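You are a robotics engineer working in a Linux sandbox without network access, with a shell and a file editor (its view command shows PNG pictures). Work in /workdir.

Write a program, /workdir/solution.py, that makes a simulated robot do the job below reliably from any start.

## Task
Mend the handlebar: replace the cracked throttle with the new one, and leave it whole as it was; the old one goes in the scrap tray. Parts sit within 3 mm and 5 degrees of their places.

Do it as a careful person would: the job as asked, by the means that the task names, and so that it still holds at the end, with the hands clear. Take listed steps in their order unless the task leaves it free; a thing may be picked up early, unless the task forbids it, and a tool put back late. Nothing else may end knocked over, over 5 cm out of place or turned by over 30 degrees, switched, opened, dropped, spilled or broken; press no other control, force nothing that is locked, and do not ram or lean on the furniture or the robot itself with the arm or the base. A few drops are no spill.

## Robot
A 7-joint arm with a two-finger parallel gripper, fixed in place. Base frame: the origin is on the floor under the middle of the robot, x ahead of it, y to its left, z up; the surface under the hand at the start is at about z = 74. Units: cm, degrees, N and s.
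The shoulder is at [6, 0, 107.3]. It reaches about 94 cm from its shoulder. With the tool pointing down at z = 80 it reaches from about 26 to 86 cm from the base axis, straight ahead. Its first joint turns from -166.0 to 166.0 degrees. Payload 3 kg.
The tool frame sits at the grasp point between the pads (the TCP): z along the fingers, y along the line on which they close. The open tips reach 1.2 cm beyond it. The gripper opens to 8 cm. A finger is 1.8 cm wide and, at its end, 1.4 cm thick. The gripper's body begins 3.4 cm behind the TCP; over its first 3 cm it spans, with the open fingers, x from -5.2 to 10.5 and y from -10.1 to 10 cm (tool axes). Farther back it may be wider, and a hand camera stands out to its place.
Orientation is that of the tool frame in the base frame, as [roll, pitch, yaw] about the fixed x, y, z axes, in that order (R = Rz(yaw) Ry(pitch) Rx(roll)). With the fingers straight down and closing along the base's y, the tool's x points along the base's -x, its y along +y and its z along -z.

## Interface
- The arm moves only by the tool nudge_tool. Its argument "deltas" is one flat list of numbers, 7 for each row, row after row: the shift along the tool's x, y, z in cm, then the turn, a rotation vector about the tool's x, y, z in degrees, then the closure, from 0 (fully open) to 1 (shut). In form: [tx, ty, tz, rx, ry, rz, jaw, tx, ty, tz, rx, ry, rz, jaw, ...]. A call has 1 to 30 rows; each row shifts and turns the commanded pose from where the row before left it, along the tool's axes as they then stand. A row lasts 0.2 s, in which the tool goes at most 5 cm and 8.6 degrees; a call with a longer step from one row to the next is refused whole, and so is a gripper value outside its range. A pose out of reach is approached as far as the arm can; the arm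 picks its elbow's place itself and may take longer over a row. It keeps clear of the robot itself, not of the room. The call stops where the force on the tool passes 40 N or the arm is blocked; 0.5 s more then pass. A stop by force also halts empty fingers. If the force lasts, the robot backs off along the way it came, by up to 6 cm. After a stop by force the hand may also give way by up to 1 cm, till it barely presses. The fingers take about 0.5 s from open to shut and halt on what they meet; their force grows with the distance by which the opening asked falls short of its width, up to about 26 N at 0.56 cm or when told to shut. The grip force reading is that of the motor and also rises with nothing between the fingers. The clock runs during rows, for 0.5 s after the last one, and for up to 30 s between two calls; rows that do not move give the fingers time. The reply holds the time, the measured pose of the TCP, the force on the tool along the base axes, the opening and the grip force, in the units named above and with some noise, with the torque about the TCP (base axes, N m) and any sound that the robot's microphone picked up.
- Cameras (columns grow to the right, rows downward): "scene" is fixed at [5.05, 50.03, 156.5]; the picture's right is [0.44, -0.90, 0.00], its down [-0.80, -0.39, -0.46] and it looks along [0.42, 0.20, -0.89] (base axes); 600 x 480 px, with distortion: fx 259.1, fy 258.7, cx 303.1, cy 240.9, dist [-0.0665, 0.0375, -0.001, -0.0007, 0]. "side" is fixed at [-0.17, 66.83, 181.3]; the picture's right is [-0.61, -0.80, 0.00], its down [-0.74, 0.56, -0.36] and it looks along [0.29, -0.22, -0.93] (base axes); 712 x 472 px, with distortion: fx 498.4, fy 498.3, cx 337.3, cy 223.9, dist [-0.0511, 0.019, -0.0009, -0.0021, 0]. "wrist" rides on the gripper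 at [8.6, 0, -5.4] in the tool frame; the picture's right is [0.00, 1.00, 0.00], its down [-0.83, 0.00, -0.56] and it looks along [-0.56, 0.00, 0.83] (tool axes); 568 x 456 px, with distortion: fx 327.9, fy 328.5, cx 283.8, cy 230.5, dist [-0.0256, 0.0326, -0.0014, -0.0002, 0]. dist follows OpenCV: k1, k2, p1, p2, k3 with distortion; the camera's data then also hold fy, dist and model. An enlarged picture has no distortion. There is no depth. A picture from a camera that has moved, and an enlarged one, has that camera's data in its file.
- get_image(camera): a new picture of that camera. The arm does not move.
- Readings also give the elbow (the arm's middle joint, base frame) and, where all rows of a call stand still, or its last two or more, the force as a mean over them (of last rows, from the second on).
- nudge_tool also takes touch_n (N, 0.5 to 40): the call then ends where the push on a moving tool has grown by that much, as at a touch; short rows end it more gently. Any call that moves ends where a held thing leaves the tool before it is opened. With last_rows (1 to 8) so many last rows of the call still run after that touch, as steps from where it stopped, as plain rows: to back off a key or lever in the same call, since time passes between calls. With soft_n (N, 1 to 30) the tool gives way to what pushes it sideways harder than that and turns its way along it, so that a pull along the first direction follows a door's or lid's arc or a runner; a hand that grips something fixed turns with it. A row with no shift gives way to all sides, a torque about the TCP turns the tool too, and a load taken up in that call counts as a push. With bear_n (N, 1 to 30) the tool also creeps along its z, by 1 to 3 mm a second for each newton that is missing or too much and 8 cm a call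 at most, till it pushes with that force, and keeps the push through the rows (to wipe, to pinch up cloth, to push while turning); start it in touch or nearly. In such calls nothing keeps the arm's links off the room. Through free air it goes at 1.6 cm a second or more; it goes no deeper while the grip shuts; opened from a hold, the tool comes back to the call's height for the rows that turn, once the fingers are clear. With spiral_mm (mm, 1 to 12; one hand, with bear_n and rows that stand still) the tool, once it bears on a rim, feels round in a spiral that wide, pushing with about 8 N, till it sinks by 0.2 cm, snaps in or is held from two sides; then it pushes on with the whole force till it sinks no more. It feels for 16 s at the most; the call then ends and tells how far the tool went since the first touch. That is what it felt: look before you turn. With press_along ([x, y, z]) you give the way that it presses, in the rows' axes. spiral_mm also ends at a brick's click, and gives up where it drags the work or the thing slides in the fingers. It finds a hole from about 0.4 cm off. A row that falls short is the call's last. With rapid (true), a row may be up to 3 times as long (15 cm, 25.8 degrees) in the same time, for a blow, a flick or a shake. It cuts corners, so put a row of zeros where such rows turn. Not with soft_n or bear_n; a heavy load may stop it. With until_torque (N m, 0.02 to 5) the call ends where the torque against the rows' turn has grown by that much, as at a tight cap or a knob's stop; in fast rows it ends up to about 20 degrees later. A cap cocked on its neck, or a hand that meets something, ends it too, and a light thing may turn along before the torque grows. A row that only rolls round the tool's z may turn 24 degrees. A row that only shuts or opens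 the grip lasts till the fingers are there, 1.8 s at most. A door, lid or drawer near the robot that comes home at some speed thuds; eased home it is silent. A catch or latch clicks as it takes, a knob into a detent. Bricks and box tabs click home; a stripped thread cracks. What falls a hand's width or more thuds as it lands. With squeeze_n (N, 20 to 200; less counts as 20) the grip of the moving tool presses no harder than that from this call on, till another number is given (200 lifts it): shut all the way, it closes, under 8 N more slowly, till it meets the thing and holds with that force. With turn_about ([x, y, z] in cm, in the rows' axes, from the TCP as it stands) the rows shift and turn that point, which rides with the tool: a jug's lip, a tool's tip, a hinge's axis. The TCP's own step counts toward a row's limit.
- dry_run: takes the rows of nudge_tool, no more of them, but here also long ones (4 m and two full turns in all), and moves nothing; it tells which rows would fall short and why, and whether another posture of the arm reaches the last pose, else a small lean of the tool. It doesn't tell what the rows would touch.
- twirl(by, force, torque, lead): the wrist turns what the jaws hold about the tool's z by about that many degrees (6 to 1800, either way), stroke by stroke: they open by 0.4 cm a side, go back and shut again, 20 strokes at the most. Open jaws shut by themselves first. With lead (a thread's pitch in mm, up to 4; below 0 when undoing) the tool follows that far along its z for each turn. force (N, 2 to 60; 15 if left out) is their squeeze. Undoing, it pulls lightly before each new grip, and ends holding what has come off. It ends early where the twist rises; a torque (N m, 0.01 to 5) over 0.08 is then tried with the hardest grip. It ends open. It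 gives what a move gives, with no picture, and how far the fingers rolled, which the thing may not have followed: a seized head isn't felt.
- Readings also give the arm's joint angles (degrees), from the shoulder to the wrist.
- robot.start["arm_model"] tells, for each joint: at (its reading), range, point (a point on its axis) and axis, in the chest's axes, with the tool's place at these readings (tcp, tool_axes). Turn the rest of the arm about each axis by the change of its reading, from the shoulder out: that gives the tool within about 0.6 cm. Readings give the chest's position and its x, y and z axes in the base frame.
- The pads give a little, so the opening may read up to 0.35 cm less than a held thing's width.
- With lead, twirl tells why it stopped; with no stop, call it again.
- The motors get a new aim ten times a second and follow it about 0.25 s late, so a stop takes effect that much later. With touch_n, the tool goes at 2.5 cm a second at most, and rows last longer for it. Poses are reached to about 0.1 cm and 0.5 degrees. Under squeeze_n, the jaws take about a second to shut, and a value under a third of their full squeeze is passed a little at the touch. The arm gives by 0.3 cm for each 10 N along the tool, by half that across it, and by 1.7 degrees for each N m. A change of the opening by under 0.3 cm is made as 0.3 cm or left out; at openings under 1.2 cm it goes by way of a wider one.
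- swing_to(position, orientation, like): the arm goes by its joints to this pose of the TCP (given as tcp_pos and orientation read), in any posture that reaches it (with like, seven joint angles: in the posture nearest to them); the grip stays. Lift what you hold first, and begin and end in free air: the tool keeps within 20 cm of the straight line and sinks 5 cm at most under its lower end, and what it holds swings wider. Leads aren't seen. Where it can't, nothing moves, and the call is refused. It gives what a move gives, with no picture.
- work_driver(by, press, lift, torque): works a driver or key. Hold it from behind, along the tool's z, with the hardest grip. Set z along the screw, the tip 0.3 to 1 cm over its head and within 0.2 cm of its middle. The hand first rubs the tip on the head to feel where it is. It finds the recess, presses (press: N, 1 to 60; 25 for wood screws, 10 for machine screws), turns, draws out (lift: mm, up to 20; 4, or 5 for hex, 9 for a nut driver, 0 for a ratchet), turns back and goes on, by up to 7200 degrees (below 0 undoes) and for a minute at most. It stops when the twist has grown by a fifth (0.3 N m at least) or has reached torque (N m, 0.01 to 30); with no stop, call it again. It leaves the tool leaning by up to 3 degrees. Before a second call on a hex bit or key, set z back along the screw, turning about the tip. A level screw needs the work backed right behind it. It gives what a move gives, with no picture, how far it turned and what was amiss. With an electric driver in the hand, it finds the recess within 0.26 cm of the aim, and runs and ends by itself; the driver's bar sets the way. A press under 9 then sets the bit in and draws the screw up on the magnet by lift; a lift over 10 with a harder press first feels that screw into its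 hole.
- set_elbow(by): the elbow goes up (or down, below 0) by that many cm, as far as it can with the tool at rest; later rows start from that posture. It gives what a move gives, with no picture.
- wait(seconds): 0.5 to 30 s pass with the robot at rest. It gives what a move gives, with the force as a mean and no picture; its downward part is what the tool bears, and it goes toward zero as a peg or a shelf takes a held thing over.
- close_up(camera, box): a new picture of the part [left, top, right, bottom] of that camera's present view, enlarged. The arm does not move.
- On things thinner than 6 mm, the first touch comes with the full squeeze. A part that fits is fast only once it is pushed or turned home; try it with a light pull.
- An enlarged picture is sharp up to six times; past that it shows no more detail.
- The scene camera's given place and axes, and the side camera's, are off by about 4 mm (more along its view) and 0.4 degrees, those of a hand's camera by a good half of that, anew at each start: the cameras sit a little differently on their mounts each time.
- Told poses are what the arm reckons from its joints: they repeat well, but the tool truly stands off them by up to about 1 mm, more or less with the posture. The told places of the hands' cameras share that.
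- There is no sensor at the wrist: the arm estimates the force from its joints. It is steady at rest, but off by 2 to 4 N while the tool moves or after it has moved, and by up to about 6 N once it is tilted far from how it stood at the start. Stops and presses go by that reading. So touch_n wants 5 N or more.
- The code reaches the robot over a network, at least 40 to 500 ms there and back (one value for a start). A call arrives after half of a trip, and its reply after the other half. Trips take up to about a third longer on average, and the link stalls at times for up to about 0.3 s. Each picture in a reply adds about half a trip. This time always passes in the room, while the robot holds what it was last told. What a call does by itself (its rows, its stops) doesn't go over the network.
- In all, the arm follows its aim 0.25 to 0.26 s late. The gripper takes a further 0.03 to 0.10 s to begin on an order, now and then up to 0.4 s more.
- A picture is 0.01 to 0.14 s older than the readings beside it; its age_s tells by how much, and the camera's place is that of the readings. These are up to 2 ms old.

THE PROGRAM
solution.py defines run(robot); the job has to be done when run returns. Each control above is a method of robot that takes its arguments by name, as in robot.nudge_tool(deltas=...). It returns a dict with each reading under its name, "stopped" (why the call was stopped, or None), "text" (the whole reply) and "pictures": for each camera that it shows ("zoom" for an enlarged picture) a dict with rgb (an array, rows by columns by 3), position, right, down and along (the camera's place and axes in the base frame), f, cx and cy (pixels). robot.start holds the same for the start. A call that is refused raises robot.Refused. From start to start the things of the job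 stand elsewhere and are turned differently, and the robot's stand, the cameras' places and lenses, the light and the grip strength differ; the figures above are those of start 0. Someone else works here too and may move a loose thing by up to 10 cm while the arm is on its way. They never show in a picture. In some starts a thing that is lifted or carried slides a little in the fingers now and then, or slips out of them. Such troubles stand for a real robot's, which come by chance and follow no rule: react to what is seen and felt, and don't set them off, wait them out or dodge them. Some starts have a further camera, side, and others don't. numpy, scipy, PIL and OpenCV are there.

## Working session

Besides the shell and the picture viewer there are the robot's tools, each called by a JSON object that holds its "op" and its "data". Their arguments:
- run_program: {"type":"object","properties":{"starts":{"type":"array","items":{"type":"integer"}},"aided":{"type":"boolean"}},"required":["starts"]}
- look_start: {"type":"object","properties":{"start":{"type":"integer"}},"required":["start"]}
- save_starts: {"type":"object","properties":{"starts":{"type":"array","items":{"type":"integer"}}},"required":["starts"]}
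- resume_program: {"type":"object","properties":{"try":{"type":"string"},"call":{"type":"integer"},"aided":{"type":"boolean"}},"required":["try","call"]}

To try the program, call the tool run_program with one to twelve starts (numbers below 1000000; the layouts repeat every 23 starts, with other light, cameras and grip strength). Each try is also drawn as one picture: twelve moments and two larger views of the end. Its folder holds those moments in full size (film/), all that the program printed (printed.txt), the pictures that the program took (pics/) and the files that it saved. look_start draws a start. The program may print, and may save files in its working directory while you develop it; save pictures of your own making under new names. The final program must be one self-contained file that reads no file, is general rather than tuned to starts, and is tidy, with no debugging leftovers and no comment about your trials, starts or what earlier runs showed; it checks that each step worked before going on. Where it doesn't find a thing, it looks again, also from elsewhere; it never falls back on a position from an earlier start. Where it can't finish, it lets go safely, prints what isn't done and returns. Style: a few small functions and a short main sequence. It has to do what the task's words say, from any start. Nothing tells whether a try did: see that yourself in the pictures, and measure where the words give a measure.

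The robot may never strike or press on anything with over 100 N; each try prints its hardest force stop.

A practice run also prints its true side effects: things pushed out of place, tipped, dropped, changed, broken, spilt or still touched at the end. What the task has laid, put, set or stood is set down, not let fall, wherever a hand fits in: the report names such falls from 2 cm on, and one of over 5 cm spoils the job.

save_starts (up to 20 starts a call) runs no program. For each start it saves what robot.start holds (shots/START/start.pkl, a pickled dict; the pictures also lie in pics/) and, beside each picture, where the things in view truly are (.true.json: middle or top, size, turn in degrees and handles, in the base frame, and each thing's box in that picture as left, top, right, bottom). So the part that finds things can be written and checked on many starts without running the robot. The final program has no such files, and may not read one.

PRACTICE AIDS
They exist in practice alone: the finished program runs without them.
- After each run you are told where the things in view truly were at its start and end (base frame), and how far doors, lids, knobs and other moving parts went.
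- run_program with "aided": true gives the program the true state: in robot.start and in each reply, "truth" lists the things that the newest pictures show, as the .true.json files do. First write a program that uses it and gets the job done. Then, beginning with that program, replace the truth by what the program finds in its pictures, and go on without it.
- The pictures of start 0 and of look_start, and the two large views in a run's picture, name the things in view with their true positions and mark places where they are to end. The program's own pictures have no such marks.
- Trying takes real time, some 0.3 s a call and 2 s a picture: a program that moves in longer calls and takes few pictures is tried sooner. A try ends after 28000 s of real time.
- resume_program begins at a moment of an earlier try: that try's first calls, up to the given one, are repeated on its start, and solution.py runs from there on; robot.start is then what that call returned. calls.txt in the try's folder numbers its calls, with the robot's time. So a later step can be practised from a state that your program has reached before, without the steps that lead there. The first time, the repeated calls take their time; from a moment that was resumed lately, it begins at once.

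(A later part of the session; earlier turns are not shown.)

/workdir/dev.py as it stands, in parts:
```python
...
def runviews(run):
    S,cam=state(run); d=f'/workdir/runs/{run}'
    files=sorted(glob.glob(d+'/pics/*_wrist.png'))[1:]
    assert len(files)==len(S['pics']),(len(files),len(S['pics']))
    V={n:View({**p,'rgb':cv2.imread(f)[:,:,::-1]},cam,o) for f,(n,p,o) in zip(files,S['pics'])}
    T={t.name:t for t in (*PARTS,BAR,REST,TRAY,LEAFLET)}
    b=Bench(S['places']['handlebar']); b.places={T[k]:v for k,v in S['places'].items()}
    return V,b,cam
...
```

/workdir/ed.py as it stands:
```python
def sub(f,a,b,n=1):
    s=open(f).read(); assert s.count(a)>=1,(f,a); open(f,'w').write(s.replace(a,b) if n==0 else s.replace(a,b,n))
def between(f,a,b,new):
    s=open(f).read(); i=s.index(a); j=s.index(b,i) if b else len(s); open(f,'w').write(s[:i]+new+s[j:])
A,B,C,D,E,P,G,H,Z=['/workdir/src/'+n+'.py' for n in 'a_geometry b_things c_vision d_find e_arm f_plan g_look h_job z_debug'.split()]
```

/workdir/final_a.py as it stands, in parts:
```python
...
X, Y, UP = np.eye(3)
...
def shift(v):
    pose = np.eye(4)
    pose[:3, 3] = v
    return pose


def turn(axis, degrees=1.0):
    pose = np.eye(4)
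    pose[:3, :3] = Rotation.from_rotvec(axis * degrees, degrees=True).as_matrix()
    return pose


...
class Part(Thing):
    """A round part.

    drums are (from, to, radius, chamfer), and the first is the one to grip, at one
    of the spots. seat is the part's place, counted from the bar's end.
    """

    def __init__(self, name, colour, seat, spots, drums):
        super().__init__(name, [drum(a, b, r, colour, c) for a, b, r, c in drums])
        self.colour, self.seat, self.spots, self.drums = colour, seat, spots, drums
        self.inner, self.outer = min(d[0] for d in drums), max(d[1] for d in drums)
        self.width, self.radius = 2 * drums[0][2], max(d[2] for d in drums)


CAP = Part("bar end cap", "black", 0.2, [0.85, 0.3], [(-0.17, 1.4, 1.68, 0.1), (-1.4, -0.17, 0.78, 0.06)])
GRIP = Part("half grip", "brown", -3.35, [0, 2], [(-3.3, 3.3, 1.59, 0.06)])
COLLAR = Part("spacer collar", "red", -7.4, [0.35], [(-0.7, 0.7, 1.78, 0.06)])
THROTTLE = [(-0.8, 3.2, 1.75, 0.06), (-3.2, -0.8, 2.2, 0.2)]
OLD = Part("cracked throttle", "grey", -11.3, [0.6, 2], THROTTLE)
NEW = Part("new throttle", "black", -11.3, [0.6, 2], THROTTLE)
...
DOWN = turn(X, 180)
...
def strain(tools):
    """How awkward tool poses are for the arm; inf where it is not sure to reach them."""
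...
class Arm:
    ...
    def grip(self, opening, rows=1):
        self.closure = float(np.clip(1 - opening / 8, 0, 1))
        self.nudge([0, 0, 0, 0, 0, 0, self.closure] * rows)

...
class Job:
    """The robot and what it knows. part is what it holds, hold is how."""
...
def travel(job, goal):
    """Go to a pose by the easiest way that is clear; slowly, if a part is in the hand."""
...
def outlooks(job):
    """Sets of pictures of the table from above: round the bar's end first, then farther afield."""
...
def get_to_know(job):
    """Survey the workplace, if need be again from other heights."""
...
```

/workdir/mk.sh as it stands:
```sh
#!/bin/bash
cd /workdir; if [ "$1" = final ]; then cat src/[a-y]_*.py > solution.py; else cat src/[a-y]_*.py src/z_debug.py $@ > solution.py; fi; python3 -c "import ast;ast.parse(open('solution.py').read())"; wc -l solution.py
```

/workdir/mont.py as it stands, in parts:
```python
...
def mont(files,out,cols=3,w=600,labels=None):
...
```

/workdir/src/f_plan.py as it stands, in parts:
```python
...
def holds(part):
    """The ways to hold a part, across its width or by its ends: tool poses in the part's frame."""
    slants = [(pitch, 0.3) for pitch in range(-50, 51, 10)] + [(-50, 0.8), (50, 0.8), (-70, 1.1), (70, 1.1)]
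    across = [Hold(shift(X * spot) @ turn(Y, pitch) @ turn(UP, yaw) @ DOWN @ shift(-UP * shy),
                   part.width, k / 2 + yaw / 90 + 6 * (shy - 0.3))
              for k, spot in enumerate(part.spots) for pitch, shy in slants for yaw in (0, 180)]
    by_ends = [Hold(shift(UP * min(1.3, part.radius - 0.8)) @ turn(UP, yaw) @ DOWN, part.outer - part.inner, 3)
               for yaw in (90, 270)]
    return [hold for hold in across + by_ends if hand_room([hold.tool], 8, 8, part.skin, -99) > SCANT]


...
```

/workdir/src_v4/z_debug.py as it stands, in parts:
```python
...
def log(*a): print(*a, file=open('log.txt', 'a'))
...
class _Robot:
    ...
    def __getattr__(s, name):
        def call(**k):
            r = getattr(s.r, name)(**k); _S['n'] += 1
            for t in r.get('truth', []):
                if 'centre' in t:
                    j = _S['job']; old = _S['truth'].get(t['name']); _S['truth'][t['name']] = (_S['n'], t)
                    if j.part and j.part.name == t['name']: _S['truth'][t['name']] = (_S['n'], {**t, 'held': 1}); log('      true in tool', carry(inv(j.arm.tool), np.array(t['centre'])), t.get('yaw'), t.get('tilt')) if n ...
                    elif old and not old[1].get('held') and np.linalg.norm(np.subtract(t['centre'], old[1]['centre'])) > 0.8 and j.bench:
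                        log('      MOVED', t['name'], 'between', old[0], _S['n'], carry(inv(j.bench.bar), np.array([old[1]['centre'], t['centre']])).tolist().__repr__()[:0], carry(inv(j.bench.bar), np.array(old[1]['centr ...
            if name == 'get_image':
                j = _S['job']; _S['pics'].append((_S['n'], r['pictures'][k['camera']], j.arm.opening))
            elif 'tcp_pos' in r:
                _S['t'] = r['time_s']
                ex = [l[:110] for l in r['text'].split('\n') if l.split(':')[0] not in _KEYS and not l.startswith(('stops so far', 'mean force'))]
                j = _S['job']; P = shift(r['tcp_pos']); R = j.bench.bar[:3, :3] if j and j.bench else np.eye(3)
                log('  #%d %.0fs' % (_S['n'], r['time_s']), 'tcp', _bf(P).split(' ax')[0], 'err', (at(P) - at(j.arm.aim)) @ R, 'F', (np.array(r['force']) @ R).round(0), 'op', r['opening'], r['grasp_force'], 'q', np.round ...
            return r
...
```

View /workdir/runs/039_start83/film.png

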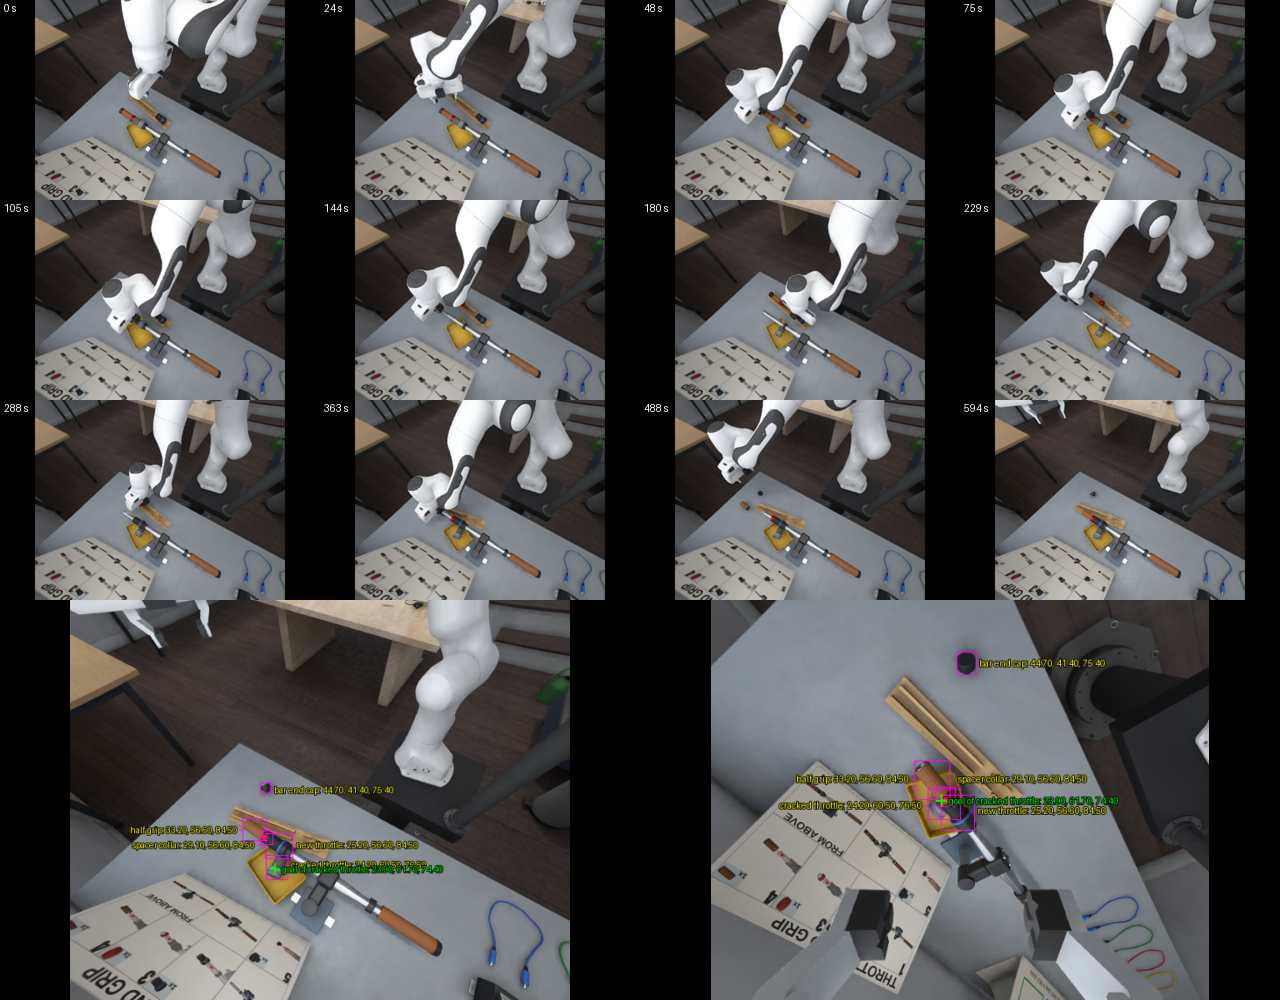

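```bash
cd /workdir && ./mk.sh && tail -90 runs/039_start83/calls.txt | tr '\n' ';' | cut -c1-3000
```

```text
1348 solution.py
195 429.3 s get_image;196 431.8 s nudge_tool;197 434.5 s nudge_tool;198 434.6 s get_image;199 435.9 s nudge_tool;200 439.1 s nudge_tool;201 440.0 s nudge_tool;202 441.2 s nudge_tool;203 442.6 s nudge_tool;204 444.2 s nudge_tool;205 451.0 s nudge_tool;206 453.6 s nudge_tool;207 453.6 s get_image;208 454.8 s nudge_tool;209 456.3 s nudge_tool;210 457.6 s nudge_tool;211 458.6 s nudge_tool;212 460.6 s nudge_tool;213 460.6 s get_image;214 462.7 s nudge_tool;215 466.2 s nudge_tool;216 466.3 s get_image;217 468.8 s nudge_tool;218 468.9 s get_image;219 473.6 s nudge_tool;220 473.7 s get_image;221 487.6 s nudge_tool;222 487.7 s get_image;223 491.3 s nudge_tool;224 491.4 s get_image;225 498.0 s nudge_tool;226 498.1 s get_image;227 501.7 s nudge_tool;228 501.8 s get_image;229 504.3 s nudge_tool;230 507.6 s nudge_tool;231 507.7 s get_image;232 508.9 s nudge_tool;233 512.1 s nudge_tool;234 513.1 s nudge_tool;235 514.3 s nudge_tool;236 515.7 s nudge_tool;237 517.3 s nudge_tool;238 524.0 s nudge_tool;239 524.0 s get_image;240 525.6 s nudge_tool;241 526.6 s nudge_tool;242 532.2 s nudge_tool;243 533.1 s nudge_tool;244 535.5 s nudge_tool;245 538.0 s nudge_tool;246 538.8 s nudge_tool;247 540.8 s nudge_tool;248 540.9 s get_image;249 542.8 s nudge_tool;250 544.9 s nudge_tool;251 545.0 s get_image;252 546.3 s nudge_tool;253 549.5 s nudge_tool;254 551.0 s nudge_tool;255 552.6 s nudge_tool;256 556.8 s nudge_tool;257 556.9 s get_image;258 557.8 s nudge_tool;259 559.4 s nudge_tool;260 561.3 s nudge_tool;261 562.3 s nudge_tool;262 564.2 s nudge_tool;263 564.3 s get_image;264 567.6 s nudge_tool;265 572.6 s nudge_tool;266 572.7 s get_image;267 574.5 s nudge_tool;268 574.6 s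 get_image;269 577.5 s nudge_tool;270 579.3 s nudge_tool;271 580.5 s nudge_tool;272 581.7 s nudge_tool;273 583.0 s nudge_tool;274 584.0 s nudge_tool;275 585.0 s nudge_tool;276 586.0 s nudge_tool;277 587.0 s nudge_tool;278 588.0 s nudge_tool;279 589.0 s nudge_tool;280 589.9 s nudge_tool;281 591.0 s nudge_tool;282 592.0 s nudge_tool;283 592.8 s nudge_tool;284 593.8 s nudge_tool;
```

{"op": "run_program", "data": {"starts": [83,74,77], "aided": true}}

```text
start 83: the program ran to its end; ended at 385 s after 184 calls; force stops 0; side effects: none; picture: runs/040_start83/film.png
truly, at the start (base frame, cm): new throttle middle [18.1, 46.4, 77.3], turned -8.0 degrees; spacer collar middle [29.2, 56.6, 84.5], turned 90.0 degrees; half grip middle [33.2, 56.6, 84.5], turned 180.0 degrees; bar end cap middle [36.7, 56.6, 84.5], turned 180.0 degrees; cracked throttle middle [25.2, 56.6, 84.5], turned 0.0 degrees; scrap tray top [23.9, 60.2, 74.4], turned -25.0 degrees; parts rest middle [29.3, 44.8, 75.0], turned -8.0 degrees; scrap tray middle [23.9, 60.2, 75.5], turned -25.0 degrees
truly, at the end (base frame, cm): new throttle middle [25.2, 56.6, 84.5], turned -90.0 degrees; spacer collar middle [29.1, 56.6, 84.5], turned 90.0 degrees; half grip middle [33.2, 56.6, 84.5], turned 90.0 degrees; bar end cap middle [36.7, 56.6, 84.5], turned -90.0 degrees; cracked throttle middle [24.1, 59.0, 76.5], turned 91.0 degrees; scrap tray top [23.9, 60.2, 74.4], turned -25.0 degrees; scrap tray middle [23.9, 60.2, 75.5], turned -25.0 degrees; parts rest middle [29.4, 44.8, 75.0], turned -8.0 degrees; leaflet middle [24.7, 83.9, 87.3], turned 8.0 degrees

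start 74: the program ran to its end; ended at 438 s after 175 calls; force stops 0; side effects: none; picture: runs/040_start74/film.png
truly, at the start (base frame, cm): new throttle middle [54.9, 15.0, 77.3], turned -99.0 degrees; spacer collar middle [71.6, 5.9, 84.5], turned 0.0 degrees; half grip middle [71.6, 1.9, 84.5], turned 90.0 degrees; bar end cap middle [71.6, -1.7, 84.5], turned 90.0 degrees; cracked throttle middle [71.6, 9.8, 84.5], turned -90.0 degrees; scrap tray top [69.6, 14.9, 74.4], turned -116.0 degrees; parts rest middle [53.1, 3.8, 75.0], turned -99.0 degrees
truly, at the end (base frame, cm): new throttle middle [71.6, 9.8, 84.5], turned -179.0 degrees; spacer collar middle [71.6, 5.9, 84.5], turned 0.0 degrees; half grip middle [71.6, 1.9, 84.5], turned 0.0 degrees; bar end cap middle [71.6, -1.7, 84.5], turned 0.0 degrees; cracked throttle middle [70.4, 12.2, 76.5], turned -164.0 degrees; scrap tray top [69.7, 14.9, 74.4], turned -116.0 degrees; scrap tray middle [69.7, 14.9, 75.5], turned -116.0 degrees; parts rest middle [53.4, 3.8, 75.0], turned -99.0 degrees; leaflet middle [99.1, 13.0, 87.3], turned -91.0 degrees

start 77: the program ran to its end; ended at 458 s after 185 calls; force stops 0; side effects: none; picture: runs/040_start77/film.png
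truly, at the start (base frame, cm): new throttle middle [37.9, 35.7, 77.3], turned -40.0 degrees; spacer collar middle [57.1, 44.2, 84.5], turned 45.0 degrees; half grip middle [59.9, 41.3, 84.5], turned 135.0 degrees; bar end cap middle [62.5, 38.8, 84.5], turned 135.0 degrees; cracked throttle middle [54.3, 46.9, 84.5], turned -45.0 degrees; scrap tray top [47.9, 49.6, 74.4], turned -48.0 degrees; parts rest middle [46.6, 28.5, 75.0], turned -40.0 degrees
truly, at the end (base frame, cm): new throttle middle [54.3, 47.0, 84.5], turned -135.0 degrees; spacer collar middle [57.1, 44.2, 84.5], turned 45.0 degrees; half grip middle [59.9, 41.3, 84.5], turned -135.0 degrees; bar end cap middle [62.5, 38.8, 84.5], turned 46.0 degrees; cracked throttle middle [51.0, 48.7, 76.5], turned 157.0 degrees; scrap tray top [47.9, 49.6, 74.4], turned -48.0 degrees; scrap tray middle [47.9, 49.6, 75.5], turned -48.0 degrees; parts rest middle [46.5, 28.4, 75.0], turned -40.0 degrees; leaflet middle [79.8, 60.5, 87.3], turned -48.0 degrees
Going over it again: the cracked throttle is not where it was
```

```bash
cd /workdir && ls runs/039_start83/pics | tr '\n' ' ' | sed 's/[0-9]*_wrist.json //g; s/_wrist.png//g' | cut -c1-1500; echo; cat runs/039_start83/pics/$(ls runs/039_start83/pics | grep wrist.json | tail -1); echo; cat mont.py; grep -c . runs/039_start83/calls.txt; grep get_image runs/039_start83/calls.txt | awk '{printf "%s@%s ", $1,$2}'
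```

```text
000_scene.json 000_scene.png 000_side.json 000_side.png 000 003 006 008 011 014 016 019 021 024 029 038 045 049 058 065 069 078 085 089 098 105 108 119 121 124 126 129 132 141 143 149 153 160 170 173 181 191 194 204 215 217 219 222 224 226 228 231 233 236 246 252 255 257 259 262 264 266 268 271 280 289 293 299 305 309 311 

{"position": [38.63, 33.72, 115.01], "right": [-1.0, -0.0046, 0.0046], "down": [-0.0033, 0.9659, 0.2587], "along": [-0.0057, 0.2587, -0.9659], "f": 327.9, "cx": 283.8, "cy": 230.5, "fy": 328.5, "dist": [-0.0256, 0.0326, -0.0014, -0.0002, 0], "model": "radial", "age_s": 0.024}
import sys,cv2,numpy as np
def mont(files,out,cols=3,w=600,labels=None):
    ims=[]
    for k,f in enumerate(files):
        im=cv2.imread(f) if isinstance(f,str) else f
        if im is None: im=np.zeros((480,600,3),np.uint8)
        h=int(w*0.8)
        s=min(w/im.shape[1],h/im.shape[0])
        im=cv2.resize(im,None,fx=s,fy=s,interpolation=cv2.INTER_AREA if s<1 else cv2.INTER_CUBIC)
        c=np.zeros((h,w,3),np.uint8); c[:im.shape[0],:im.shape[1]]=im[:h,:w]
        cv2.putText(c,labels[k] if labels else (f[-32:] if isinstance(f,str) else str(k)),(4,14),0,0.5,(0,255,255),1)
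        ims.append(c)
    while len(ims)%cols: ims.append(np.zeros_like(ims[0]))
    cv2.imwrite(out,np.vstack([np.hstack(ims[i:i+cols]) for i in range(0,len(ims),cols)]))
if __name__=='__main__':
    mont(sys.argv[4:],sys.argv[1],int(sys.argv[2]),int(sys.argv[3]))
284
3@3.3 5@5.8 7@7.6 9@11.9 11@17.6 13@20.0 15@24.0 17@26.7 19@30.0 22@42.6 29@58.9 35@66.0 38@70.6 45@88.4 51@95.8 54@99.3 61@120.0 67@127.3 70@132.6 77@156.2 83@164.9 86@169.2 95@183.9 97@186.5 99@190.6 101@200.0 103@203.7 106@207.9 113@229.4 115@230.8 121@238.3 124@243.0 130@256.1 139@280.9 142@283.9 149@301.5 157@322.9 160@326.4 169@347.6 179@369.2 181@371.0 183@375.3 185@401.8 187@405.4 189@411.2 191@414.8 193@426.8 195@429.3 198@434.6 207@453.6 213@460.6 216@466.3 218@468.9 220@473.7 222@487.7 224@491.4 226@498.1 228@501.8 231@507.7 239@524.0 248@540.9 251@545.0 257@556.9 263@564.3 266@572.7 268@574.6 
```

```bash
cd /workdir && P=runs/039_start83/pics; python3 mont.py m1.png 4 400 $(for n in 108 119 121 124 129 132 141 143 149 153 160 170 173 181 191 194; do echo $P/${n}_wrist.png; done); python3 mont.py pics/m2.png 4 400 $(for n in 204 215 217 219 222 226 233 236 246 252 255 257 268 271 280 289 293 305 309 311; do echo $P/${n}_wrist.png; done)
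```

```text
(no output)
```

View /workdir/m1.png

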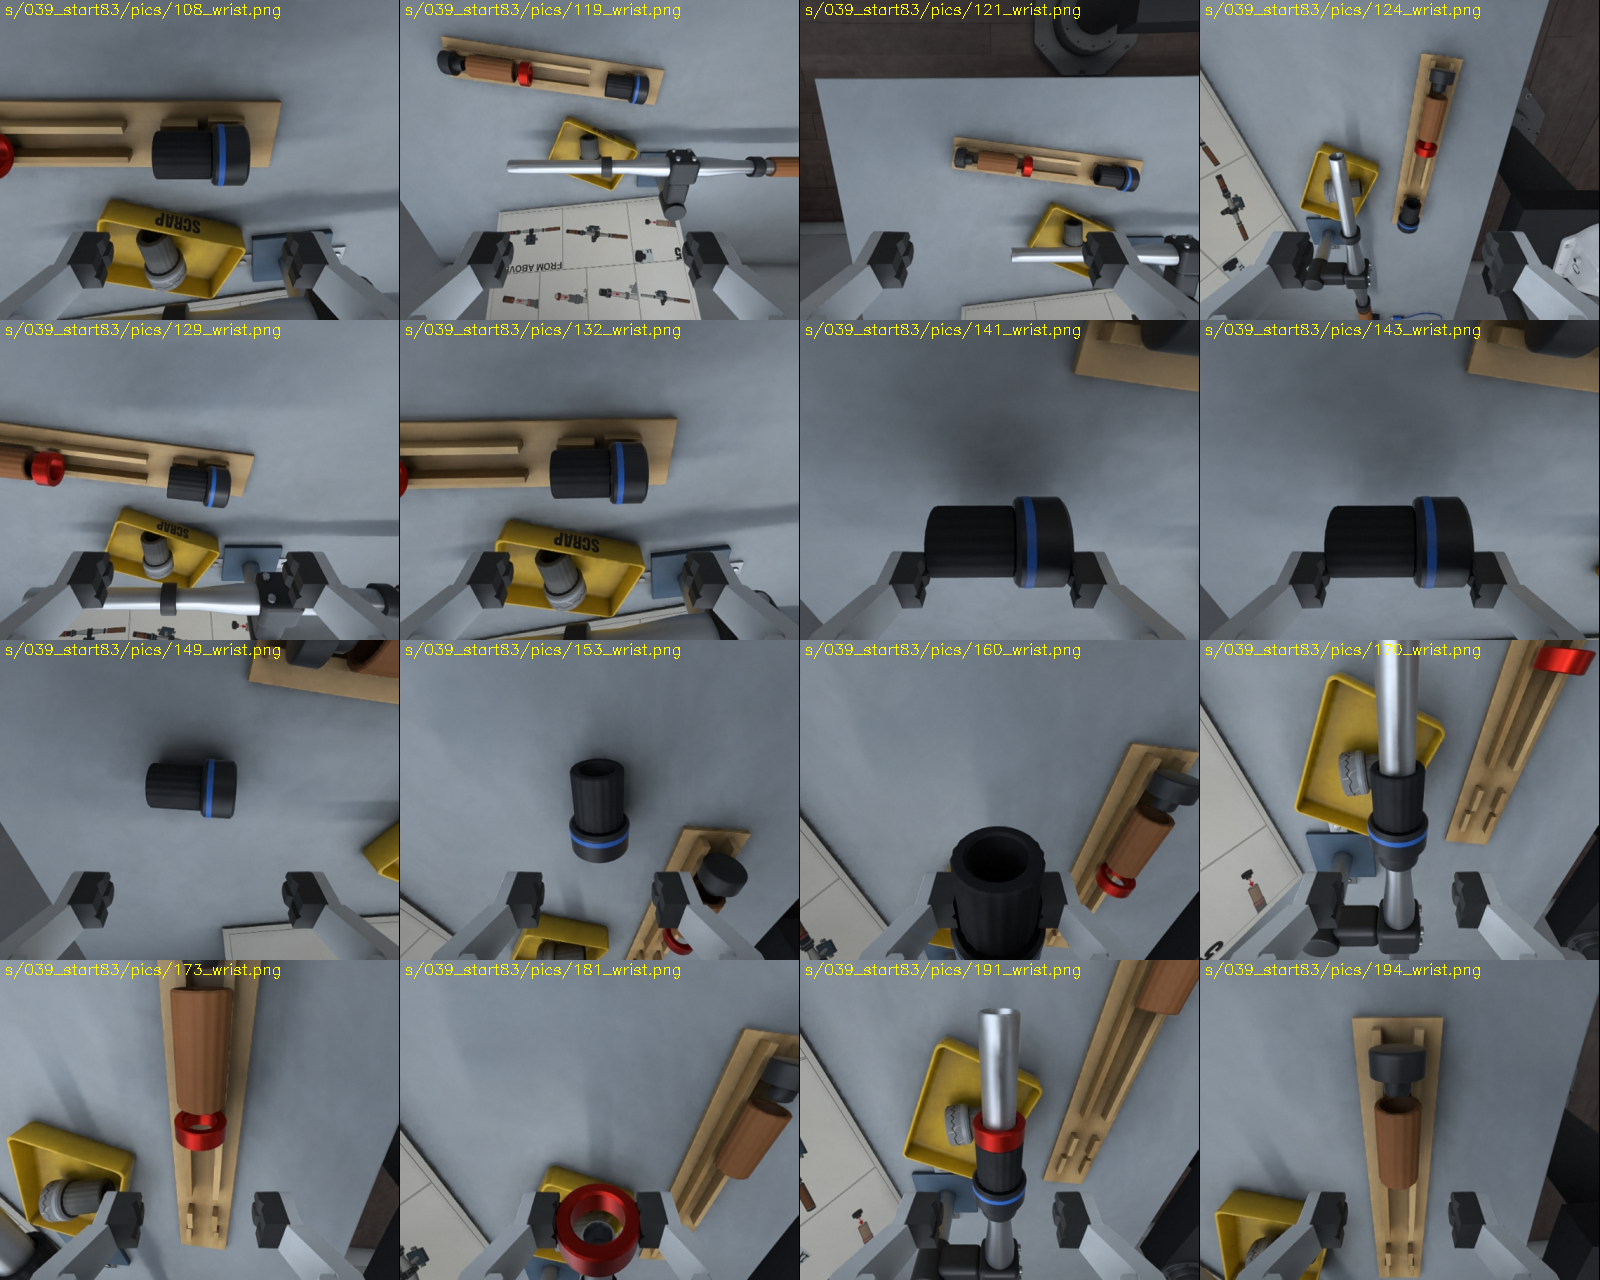

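View /workdir/pics/m2.png

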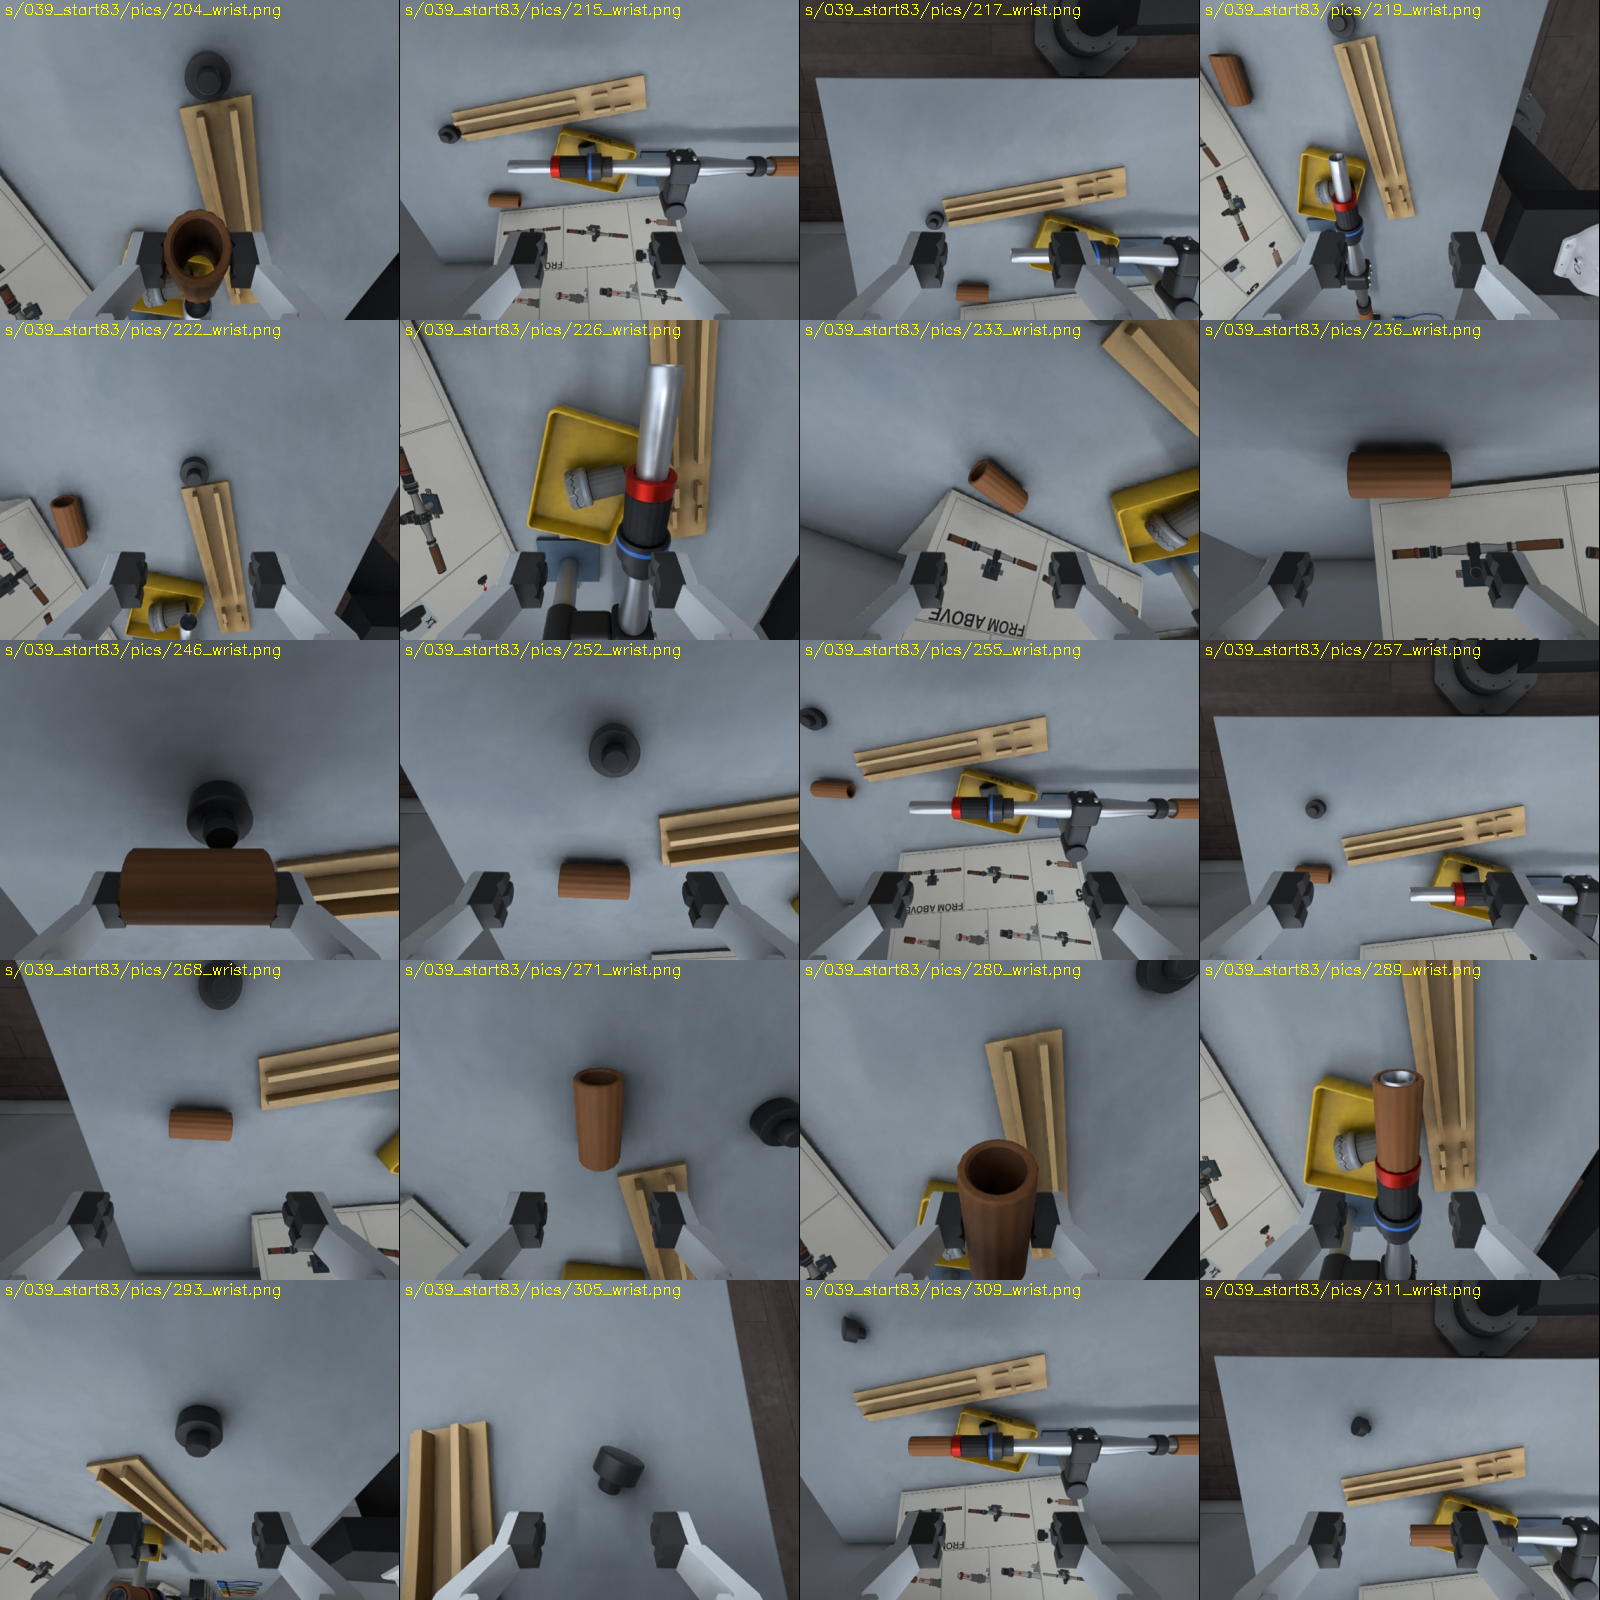

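```bash
cd /workdir && cat > solution.py <<'EOF'
def run(robot):
    s = robot.start
    print(s["text"][:1100])
    for cam in ("scene", "side", "wrist"):
        r = robot.get_image(camera=cam)
    r = robot.wait(seconds=0.5)
    print({k: r[k] for k in ("tcp_pos", "orientation", "joint angles", "elbow")})
    print([(j["range"]) for j in robot.start.get("arm_model", {}).get("joints", [])])
EOF
sed -n '158,171p' runs/039_start83/calls.txt
```

```text
158 324.5 s nudge_tool
159 326.3 s nudge_tool
160 326.4 s get_image
161 327.6 s nudge_tool
162 330.8 s nudge_tool
163 331.8 s nudge_tool
164 333.2 s nudge_tool
165 334.6 s nudge_tool
166 336.2 s nudge_tool
167 343.1 s nudge_tool
168 347.5 s nudge_tool
169 347.6 s get_image
170 349.3 s nudge_tool
171 350.3 s nudge_tool
```

{"op": "resume_program", "data": {"try": "039_start83", "call": 166}}

```text
start 83: the program ran to its end; ended at 338 s after 4 calls; force stops 0; side effects: hb grip is still touched; picture: runs/041_start83/film.png
truly, at the start (base frame, cm): new throttle middle [18.1, 46.4, 77.3], turned -8.0 degrees; spacer collar middle [29.2, 56.6, 84.5], turned 90.0 degrees; half grip middle [33.2, 56.6, 84.5], turned 180.0 degrees; bar end cap middle [36.7, 56.6, 84.5], turned 180.0 degrees; cracked throttle middle [25.2, 56.6, 84.5], turned 0.0 degrees; scrap tray top [23.9, 60.2, 74.4], turned -25.0 degrees; parts rest middle [29.3, 44.8, 75.0], turned -8.0 degrees; scrap tray middle [23.9, 60.2, 75.5], turned -25.0 degrees
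truly, at the end (base frame, cm): new throttle middle [25.2, 56.6, 84.5], turned -90.0 degrees; spacer collar middle [29.1, 56.6, 84.5], turned 90.0 degrees; half grip middle [38.5, 43.6, 80.0], turned -78.0 degrees; bar end cap middle [44.1, 42.9, 77.3], turned 174.0 degrees; cracked throttle middle [24.1, 58.9, 76.5], turned 103.0 degrees; scrap tray top [23.9, 60.2, 74.4], turned -25.0 degrees; parts rest middle [29.4, 44.9, 75.0], turned -8.0 degrees; scrap tray middle [23.9, 60.2, 75.5], turned -25.0 degrees; leaflet middle [24.7, 83.9, 87.3], turned 8.0 degrees
time_s: 336.2
tcp_pos: [40.63, 43.27, 80.38]
orientation: [179.7, -1.6, -8.2]
force: [0.5, 1.0, -1.4]
moment: [-0.07, -0.15, -0.08]
opening: 2.8
grasp_force: 5.6
joint angles: [45.2, 27.5, 5.8, 125.8, -9.4, 26.5, -113.2]
elbow: [20.8, 16.1, 131.59]
joints allow a turn about the tool's z of: [280.0, -130.0]
chest position: [0.01, 0.0, 107.3]
chest axes: [[1.0, 0.0, 0.0], [0.0, 1.0, 0.0], [0.0, 0.0, 1.0]]
{'tcp_pos': [40.63, 43.27, 80.37], 'orientation': [179.7, -1.6, -8.2], 'joint angles': [45.2, 27.5, 5.8, 125.8, -9.3, 26.6, -113.2], 'elbow': [20.8, 16.09, 131.5]}
[]
```

{"op": "resume_program", "data": {"try": "039_start83", "call": 269}}

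```text
start 83: the program ran to its end; ended at 579 s after 4 calls; force stops 0; side effects: none; picture: runs/042_start83/film.png
truly, at the start (base frame, cm): new throttle middle [18.1, 46.4, 77.3], turned -8.0 degrees; spacer collar middle [29.2, 56.6, 84.5], turned 90.0 degrees; half grip middle [33.2, 56.6, 84.5], turned 180.0 degrees; bar end cap middle [36.7, 56.6, 84.5], turned 180.0 degrees; cracked throttle middle [25.2, 56.6, 84.5], turned 0.0 degrees; scrap tray top [23.9, 60.2, 74.4], turned -25.0 degrees; parts rest middle [29.3, 44.8, 75.0], turned -8.0 degrees; scrap tray middle [23.9, 60.2, 75.5], turned -25.0 degrees
truly, at the end (base frame, cm): new throttle middle [25.2, 56.6, 84.5], turned -90.0 degrees; spacer collar middle [29.1, 56.6, 84.5], turned 84.0 degrees; half grip middle [33.2, 56.6, 84.5], turned 90.0 degrees; bar end cap middle [45.9, 41.9, 75.7], turned -108.0 degrees; cracked throttle middle [24.2, 60.5, 76.5], turned 90.0 degrees; scrap tray top [23.9, 61.7, 74.4], turned -17.0 degrees; parts rest middle [31.6, 51.4, 75.0], turned 11.0 degrees; scrap tray middle [23.9, 61.7, 75.5], turned -17.0 degrees
time_s: 577.5
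tcp_pos: [41.93, 45.58, 104.81]
orientation: [174.5, -3.6, -30.8]
force: [0.5, -0.7, -0.8]
moment: [-0.1, -0.28, -0.12]
opening: 4.93
grasp_force: 0.0
joint angles: [163.8, -45.6, -92.5, 105.3, -48.0, 84.1, -65.7]
elbow: [30.2, 1.6, 129.09]
out of reach, approached as far as the arm can: row 11 (row 11: joint 1 at its end (1 is at the shoulder); short by 0.3 cm and 3.0 degrees)
joints allow a turn about the tool's z of: [180.0, -140.0]
chest position: [0.01, 0.0, 107.3]
chest axes: [[1.0, -0.0001, 0.0], [0.0001, 1.0, 0.0], [0.0, 0.0, 1.0]]
{'tcp_pos': [41.98, 45.57, 104.79], 'orientation': [174.5, -3.5, -30.8], 'joint angles': [163.8, -45.6, -92.6, 105.2, -48.0, 84.0, -65.7], 'elbow': [30.2, 1.6, 129.09]}
[]
```

{"op": "resume_program", "data": {"try": "039_start83", "call": 167}}

```text
start 83: the program ran to its end; ended at 345 s after 4 calls; force stops 0; side effects: hb grip is still touched; picture: runs/043_start83/film.png
truly, at the start (base frame, cm): new throttle middle [18.1, 46.4, 77.3], turned -8.0 degrees; spacer collar middle [29.2, 56.6, 84.5], turned 90.0 degrees; half grip middle [33.2, 56.6, 84.5], turned 180.0 degrees; bar end cap middle [36.7, 56.6, 84.5], turned 180.0 degrees; cracked throttle middle [25.2, 56.6, 84.5], turned 0.0 degrees; scrap tray top [23.9, 60.2, 74.4], turned -25.0 degrees; parts rest middle [29.3, 44.8, 75.0], turned -8.0 degrees; scrap tray middle [23.9, 60.2, 75.5], turned -25.0 degrees
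truly, at the end (base frame, cm): new throttle middle [25.2, 56.6, 84.5], turned -90.0 degrees; spacer collar middle [29.1, 56.6, 84.5], turned 90.0 degrees; half grip middle [41.1, 52.4, 78.6], turned 14.0 degrees; bar end cap middle [45.4, 53.1, 77.3], turned -171.0 degrees; cracked throttle middle [24.2, 60.1, 76.5], turned 92.0 degrees; scrap tray top [23.9, 61.3, 74.4], turned -19.0 degrees; parts rest middle [30.5, 50.8, 75.0], turned 9.0 degrees; scrap tray middle [23.9, 61.3, 75.5], turned -19.0 degrees; leaflet middle [24.7, 83.9, 87.3], turned 8.0 degrees
time_s: 343.1
tcp_pos: [43.16, 52.26, 80.0]
orientation: [180.0, -0.8, -4.5]
force: [-0.2, -0.1, -0.5]
moment: [-0.15, -0.05, 0.29]
opening: 2.77
grasp_force: 6.3
joint angles: [47.2, 38.6, 7.7, 105.8, -9.5, 35.7, -114.6]
elbow: [22.9, 19.9, 126.89]
joints allow a turn about the tool's z of: [270.0, -120.0]
chest position: [0.01, 0.0, 107.3]
chest axes: [[1.0, 0.0, 0.0], [0.0, 1.0, 0.0], [0.0, 0.0, 1.0]]
{'tcp_pos': [43.16, 52.24, 80.0], 'orientation': [180.0, -0.8, -4.5], 'joint angles': [47.2, 38.6, 7.7, 105.9, -9.5, 35.7, -114.6], 'elbow': [22.9, 19.9, 126.89]}
[]
```

```bash
cd /workdir && ls runs/041_start83/pics | tail -8; ls runs/043_start83/pics | tail -8; python3 - <<'EOF'
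import glob,cv2
from mont import mont
fs=[]
for r in ('041','043'):
    for c in ('wrist','scene','side'):
        fs.append(sorted(glob.glob(f'runs/{r}_start83/pics/*_{c}.png'))[-1])
print(fs)
mont(fs,'m1.png',3,520)
EOF
```

```text
202_scene.json
202_scene.png
203_side.json
203_side.png
204_wrist.json
204_wrist.png
204_scene.json
204_scene.png
205_side.json
205_side.png
206_wrist.json
206_wrist.png
['runs/041_start83/pics/204_wrist.png', 'runs/041_start83/pics/202_scene.png', 'runs/041_start83/pics/203_side.png', 'runs/043_start83/pics/206_wrist.png', 'runs/043_start83/pics/204_scene.png', 'runs/043_start83/pics/205_side.png']
```

View /workdir/m1.png

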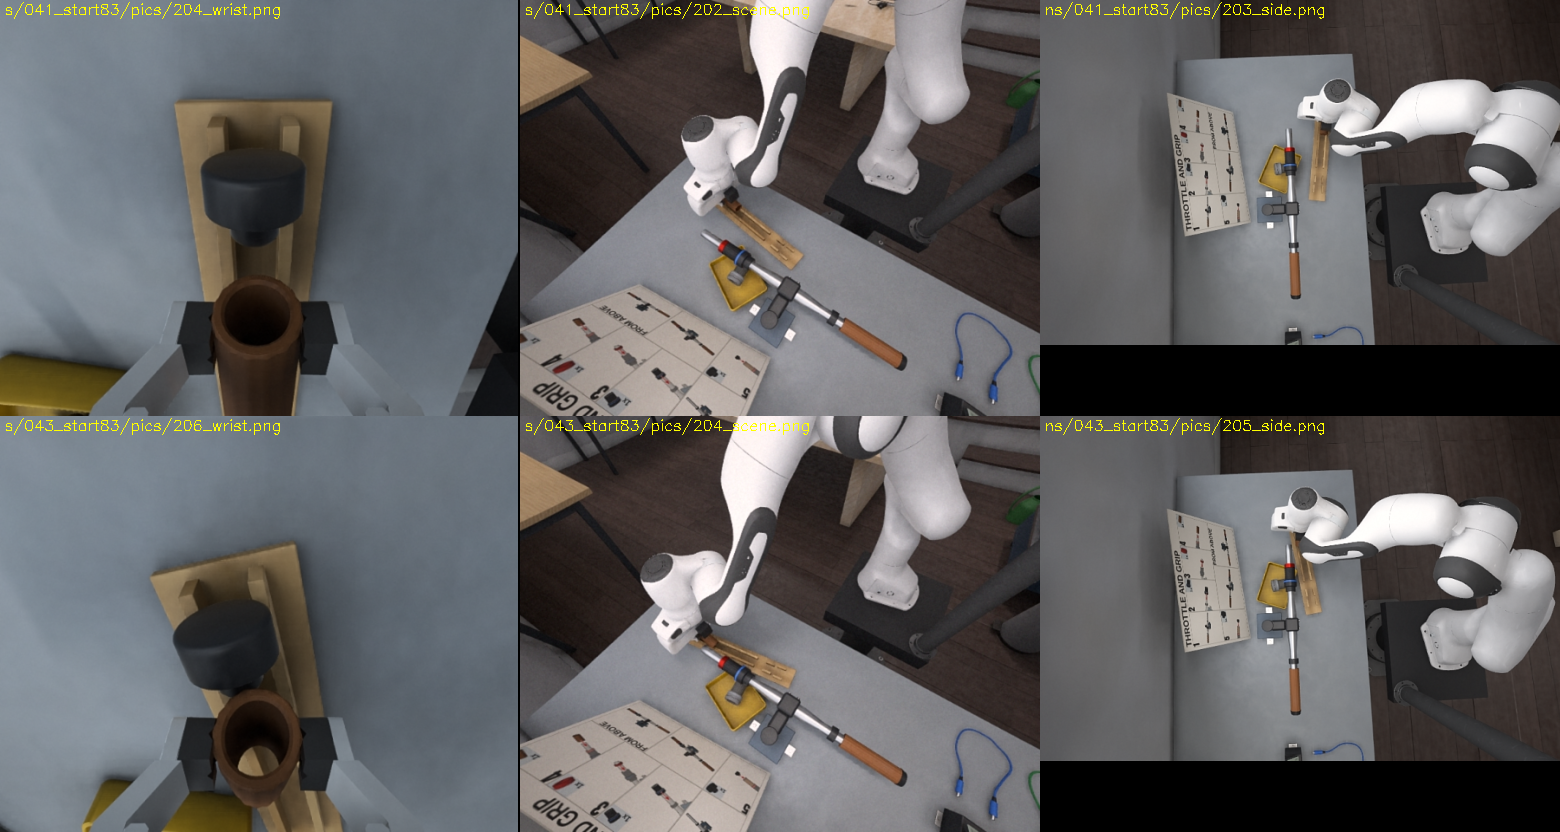

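```bash
cd /workdir && grep -H "held half grip" runs/03[3-6]_*/log.txt runs/040_*/log.txt | sed 's/runs\///; s/\/log.txt: *held half grip//; s/score.*//' | awk '{print}' | cut -c1-130 | grep "84\.\|at \[ *[0-9.]* *-*0\.[0-9]* *2\." | head -60
```

```text
034_start2 in tool [-1.84 -0.05  1.65] ax [ 0.76  0.   -0.65] at [ 4.56 -0.02  2.59] ax[1.   0.   0.01] 
034_start2 in tool [-0.01 -0.03  0.35] ax [ 1.   -0.   -0.01] at [4.77 0.03 2.49] ax[1.   0.01 0.01] 
034_start9 in tool [-2.23  0.05  0.53] ax [ 0.98 -0.   -0.18] at [ 4.61 -0.03  2.61] ax[1.   0.   0.01] 
035_start15 in tool [-0.16  0.02  0.23] ax [1.   0.   0.02] at [ 7.66 -0.02  2.58] ax[ 1.   -0.   -0.02] 
035_start20 in tool [-0.08  0.02  0.32] ax [ 1.   -0.   -0.01] at [7.65 0.03 2.52] ax[1.   0.   0.01] 
035_start31 in tool [-0.07 -0.02  0.24] ax [1.   0.01 0.03] at [7.63 0.09 2.56] ax[ 1.    0.   -0.03] 
035_start31 in tool [-0.12 -0.06  0.5 ] ax [1.   0.02 0.08] at [7.64 0.06 2.29] ax[ 1.   -0.03 -0.08] 
035_start40 in tool [-0.04 -0.02  0.23] ax [1.   0.   0.02] at [ 7.8  -0.02  2.54] ax[ 1.   -0.   -0.02] 
035_start44 in tool [ 0.   -0.07  0.17] ax [ 1.   -0.    0.02] at [7.79 0.11 2.55] ax[ 1.    0.01 -0.02] 
035_start45 in tool [ 0.06 -0.04  0.29] ax [ 1.   -0.    0.01] at [7.86 0.11 2.43] ax[ 1.    0.   -0.02] 
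035_start46 in tool [-0.06  0.    0.2 ] ax [1.   0.01 0.02] at [ 7.7  -0.04  2.55] ax[ 1.    0.   -0.01] 
035_start47 in tool [-0.1  -0.07  0.59] ax [ 1.   -0.    0.01] at [7.66 0.03 2.28] ax[ 1.    0.   -0.01] 
035_start48 in tool [-0.07  0.12  0.22] ax [1.   0.   0.02] at [ 7.85 -0.13  2.57] ax[ 1.   -0.   -0.02] 
035_start48 in tool [-0.1   0.09  0.46] ax [1.   0.01 0.05] at [ 7.72 -0.02  2.32] ax[ 1.   -0.01 -0.06] 
035_start49 in tool [-0.06 -0.04  0.27] ax [1.   0.   0.02] at [7.79 0.01 2.55] ax[ 1.   -0.   -0.03] 
035_start50 in tool [-2.14 -0.02  0.41] ax [ 1.   -0.    0.03] at [7.63 0.07 2.41] ax[ 1.    0.   -0.03] 
035_start50 in tool [-0.09 -0.03  0.31] ax [ 1.  0. -0.] at [ 7.77 -0.06  2.62] ax[1. 0. 0.] 
035_start9 in tool [-0.02  0.02  0.21] ax [ 1.   -0.    0.01] at [7.75 0.03 2.54] ax[ 1.  0. -0.] 
036_start33 in tool [-2.12 -0.04  0.22] ax [1.   0.   0.01] at [ 7.67 -0.05  2.54] ax[ 1.   -0.01 -0.01] 
036_start36 in tool [-2.1   0.07  0.27] ax [ 1.   -0.01  0.01] at [ 7.64 -0.06  2.54] ax[ 1.    0.   -0.02] 
036_start37 in tool [-0.03  0.01  0.17] ax [1.   0.01 0.02] at [7.85 0.04 2.58] ax[ 1.   -0.01 -0.02] 
036_start39 in tool [ 0.06 -0.06  0.3 ] ax [ 1.    0.   -0.01] at [7.88 0.06 2.52] ax[ 1.   -0.    0.01] 
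036_start41 in tool [-0.1   0.08  0.1 ] ax [ 1.   -0.    0.01] at [ 7.53 -0.05  2.63] ax[ 1.    0.   -0.01] 
036_start45 in tool [-0.04 -0.03  0.33] ax [ 1.   -0.    0.03] at [7.76 0.03 2.47] ax[ 1.   -0.   -0.03] 
036_start45 in tool [-0.33 -0.02  0.54] ax [ 1.   -0.    0.01] at [7.53 0.02 2.33] ax[ 1.    0.   -0.01] 
036_start48 in tool [-0.13  0.08  0.17] ax [1.   0.   0.01] at [ 7.69 -0.22  2.69] ax[ 1.    0.   -0.02] 
036_start50 in tool [-0.16 -0.02  0.27] ax [ 1.   -0.    0.02] at [7.66 0.03 2.51] ax[ 1.    0.01 -0.02] 
040_start74 in tool [-0.09 -0.08  0.36] ax [ 1.   -0.    0.01] at [7.77 0.05 2.44] ax[ 1.   -0.   -0.01] 
040_start77 in tool [-0.07  0.02  0.29] ax [1.   0.01 0.03] at [7.72 0.02 2.45] ax[ 1.   -0.01 -0.03] 
040_start83 in tool [-0.    0.    0.26] ax [1.   0.01 0.01] at [ 7.68 -0.01  2.6 ] ax[ 1.   -0.   -0.01] 
```

```bash
cd /workdir && python3 - <<'EOF'
from ed import *
sub(Z,"np.round(r['joint angles'][4:])","np.round(r['joint angles']).astype(int)")
sub(B,'''    drums are (from, to, radius, chamfer), and the first is the one to grip, at one
    of the spots. seat is the part's place, counted from the bar's end.
''','''    drums are (from, to, radius, chamfer), and the first is the one to grip. spots tells
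    where it may be gripped, and at what cost. seat is its place, counted from the bar's end.
''')
sub(B,'0.2, [0.85, 0.3],','0.2, {0.85: 0, 0.3: 0.5},')
sub(B,'-3.35, [0, 2],','-3.35, {0: 0, 2: 7},')
sub(B,'-7.4, [0.35],','-7.4, {0.35: 0},')
sub(B,'-11.3, [0.6, 2],','-11.3, {0.6: 0, 2: 0.5},',0)
sub(P,"part.width, k / 2 + yaw","part.width, cost + yaw")
sub(P,"for k, spot in enumerate(part.spots) for","for spot, cost in part.spots.items() for")
EOF
cat > x5.py <<'EOF'

def _x(robot):
    job = Job(robot)
    log(robot.start['arm_model'])
    get_to_know(job)
    rng = np.random.default_rng(1)
    job.look = lambda: None
    for k in range(8):
        bar = job.bench.bar
        goal = bar @ shift([rng.uniform(6, 14), rng.uniform(-16, 0), 0]) @ turn(UP, rng.uniform(-180, 180)) @ DOWN
        if not np.isfinite(strain(goal)): continue
        log('LOW'); travel(job, goal)
        log('HIGH'); next(outlooks(job))
_run = _x
EOF
./mk.sh x5.py
```

```text
1362 solution.py
```

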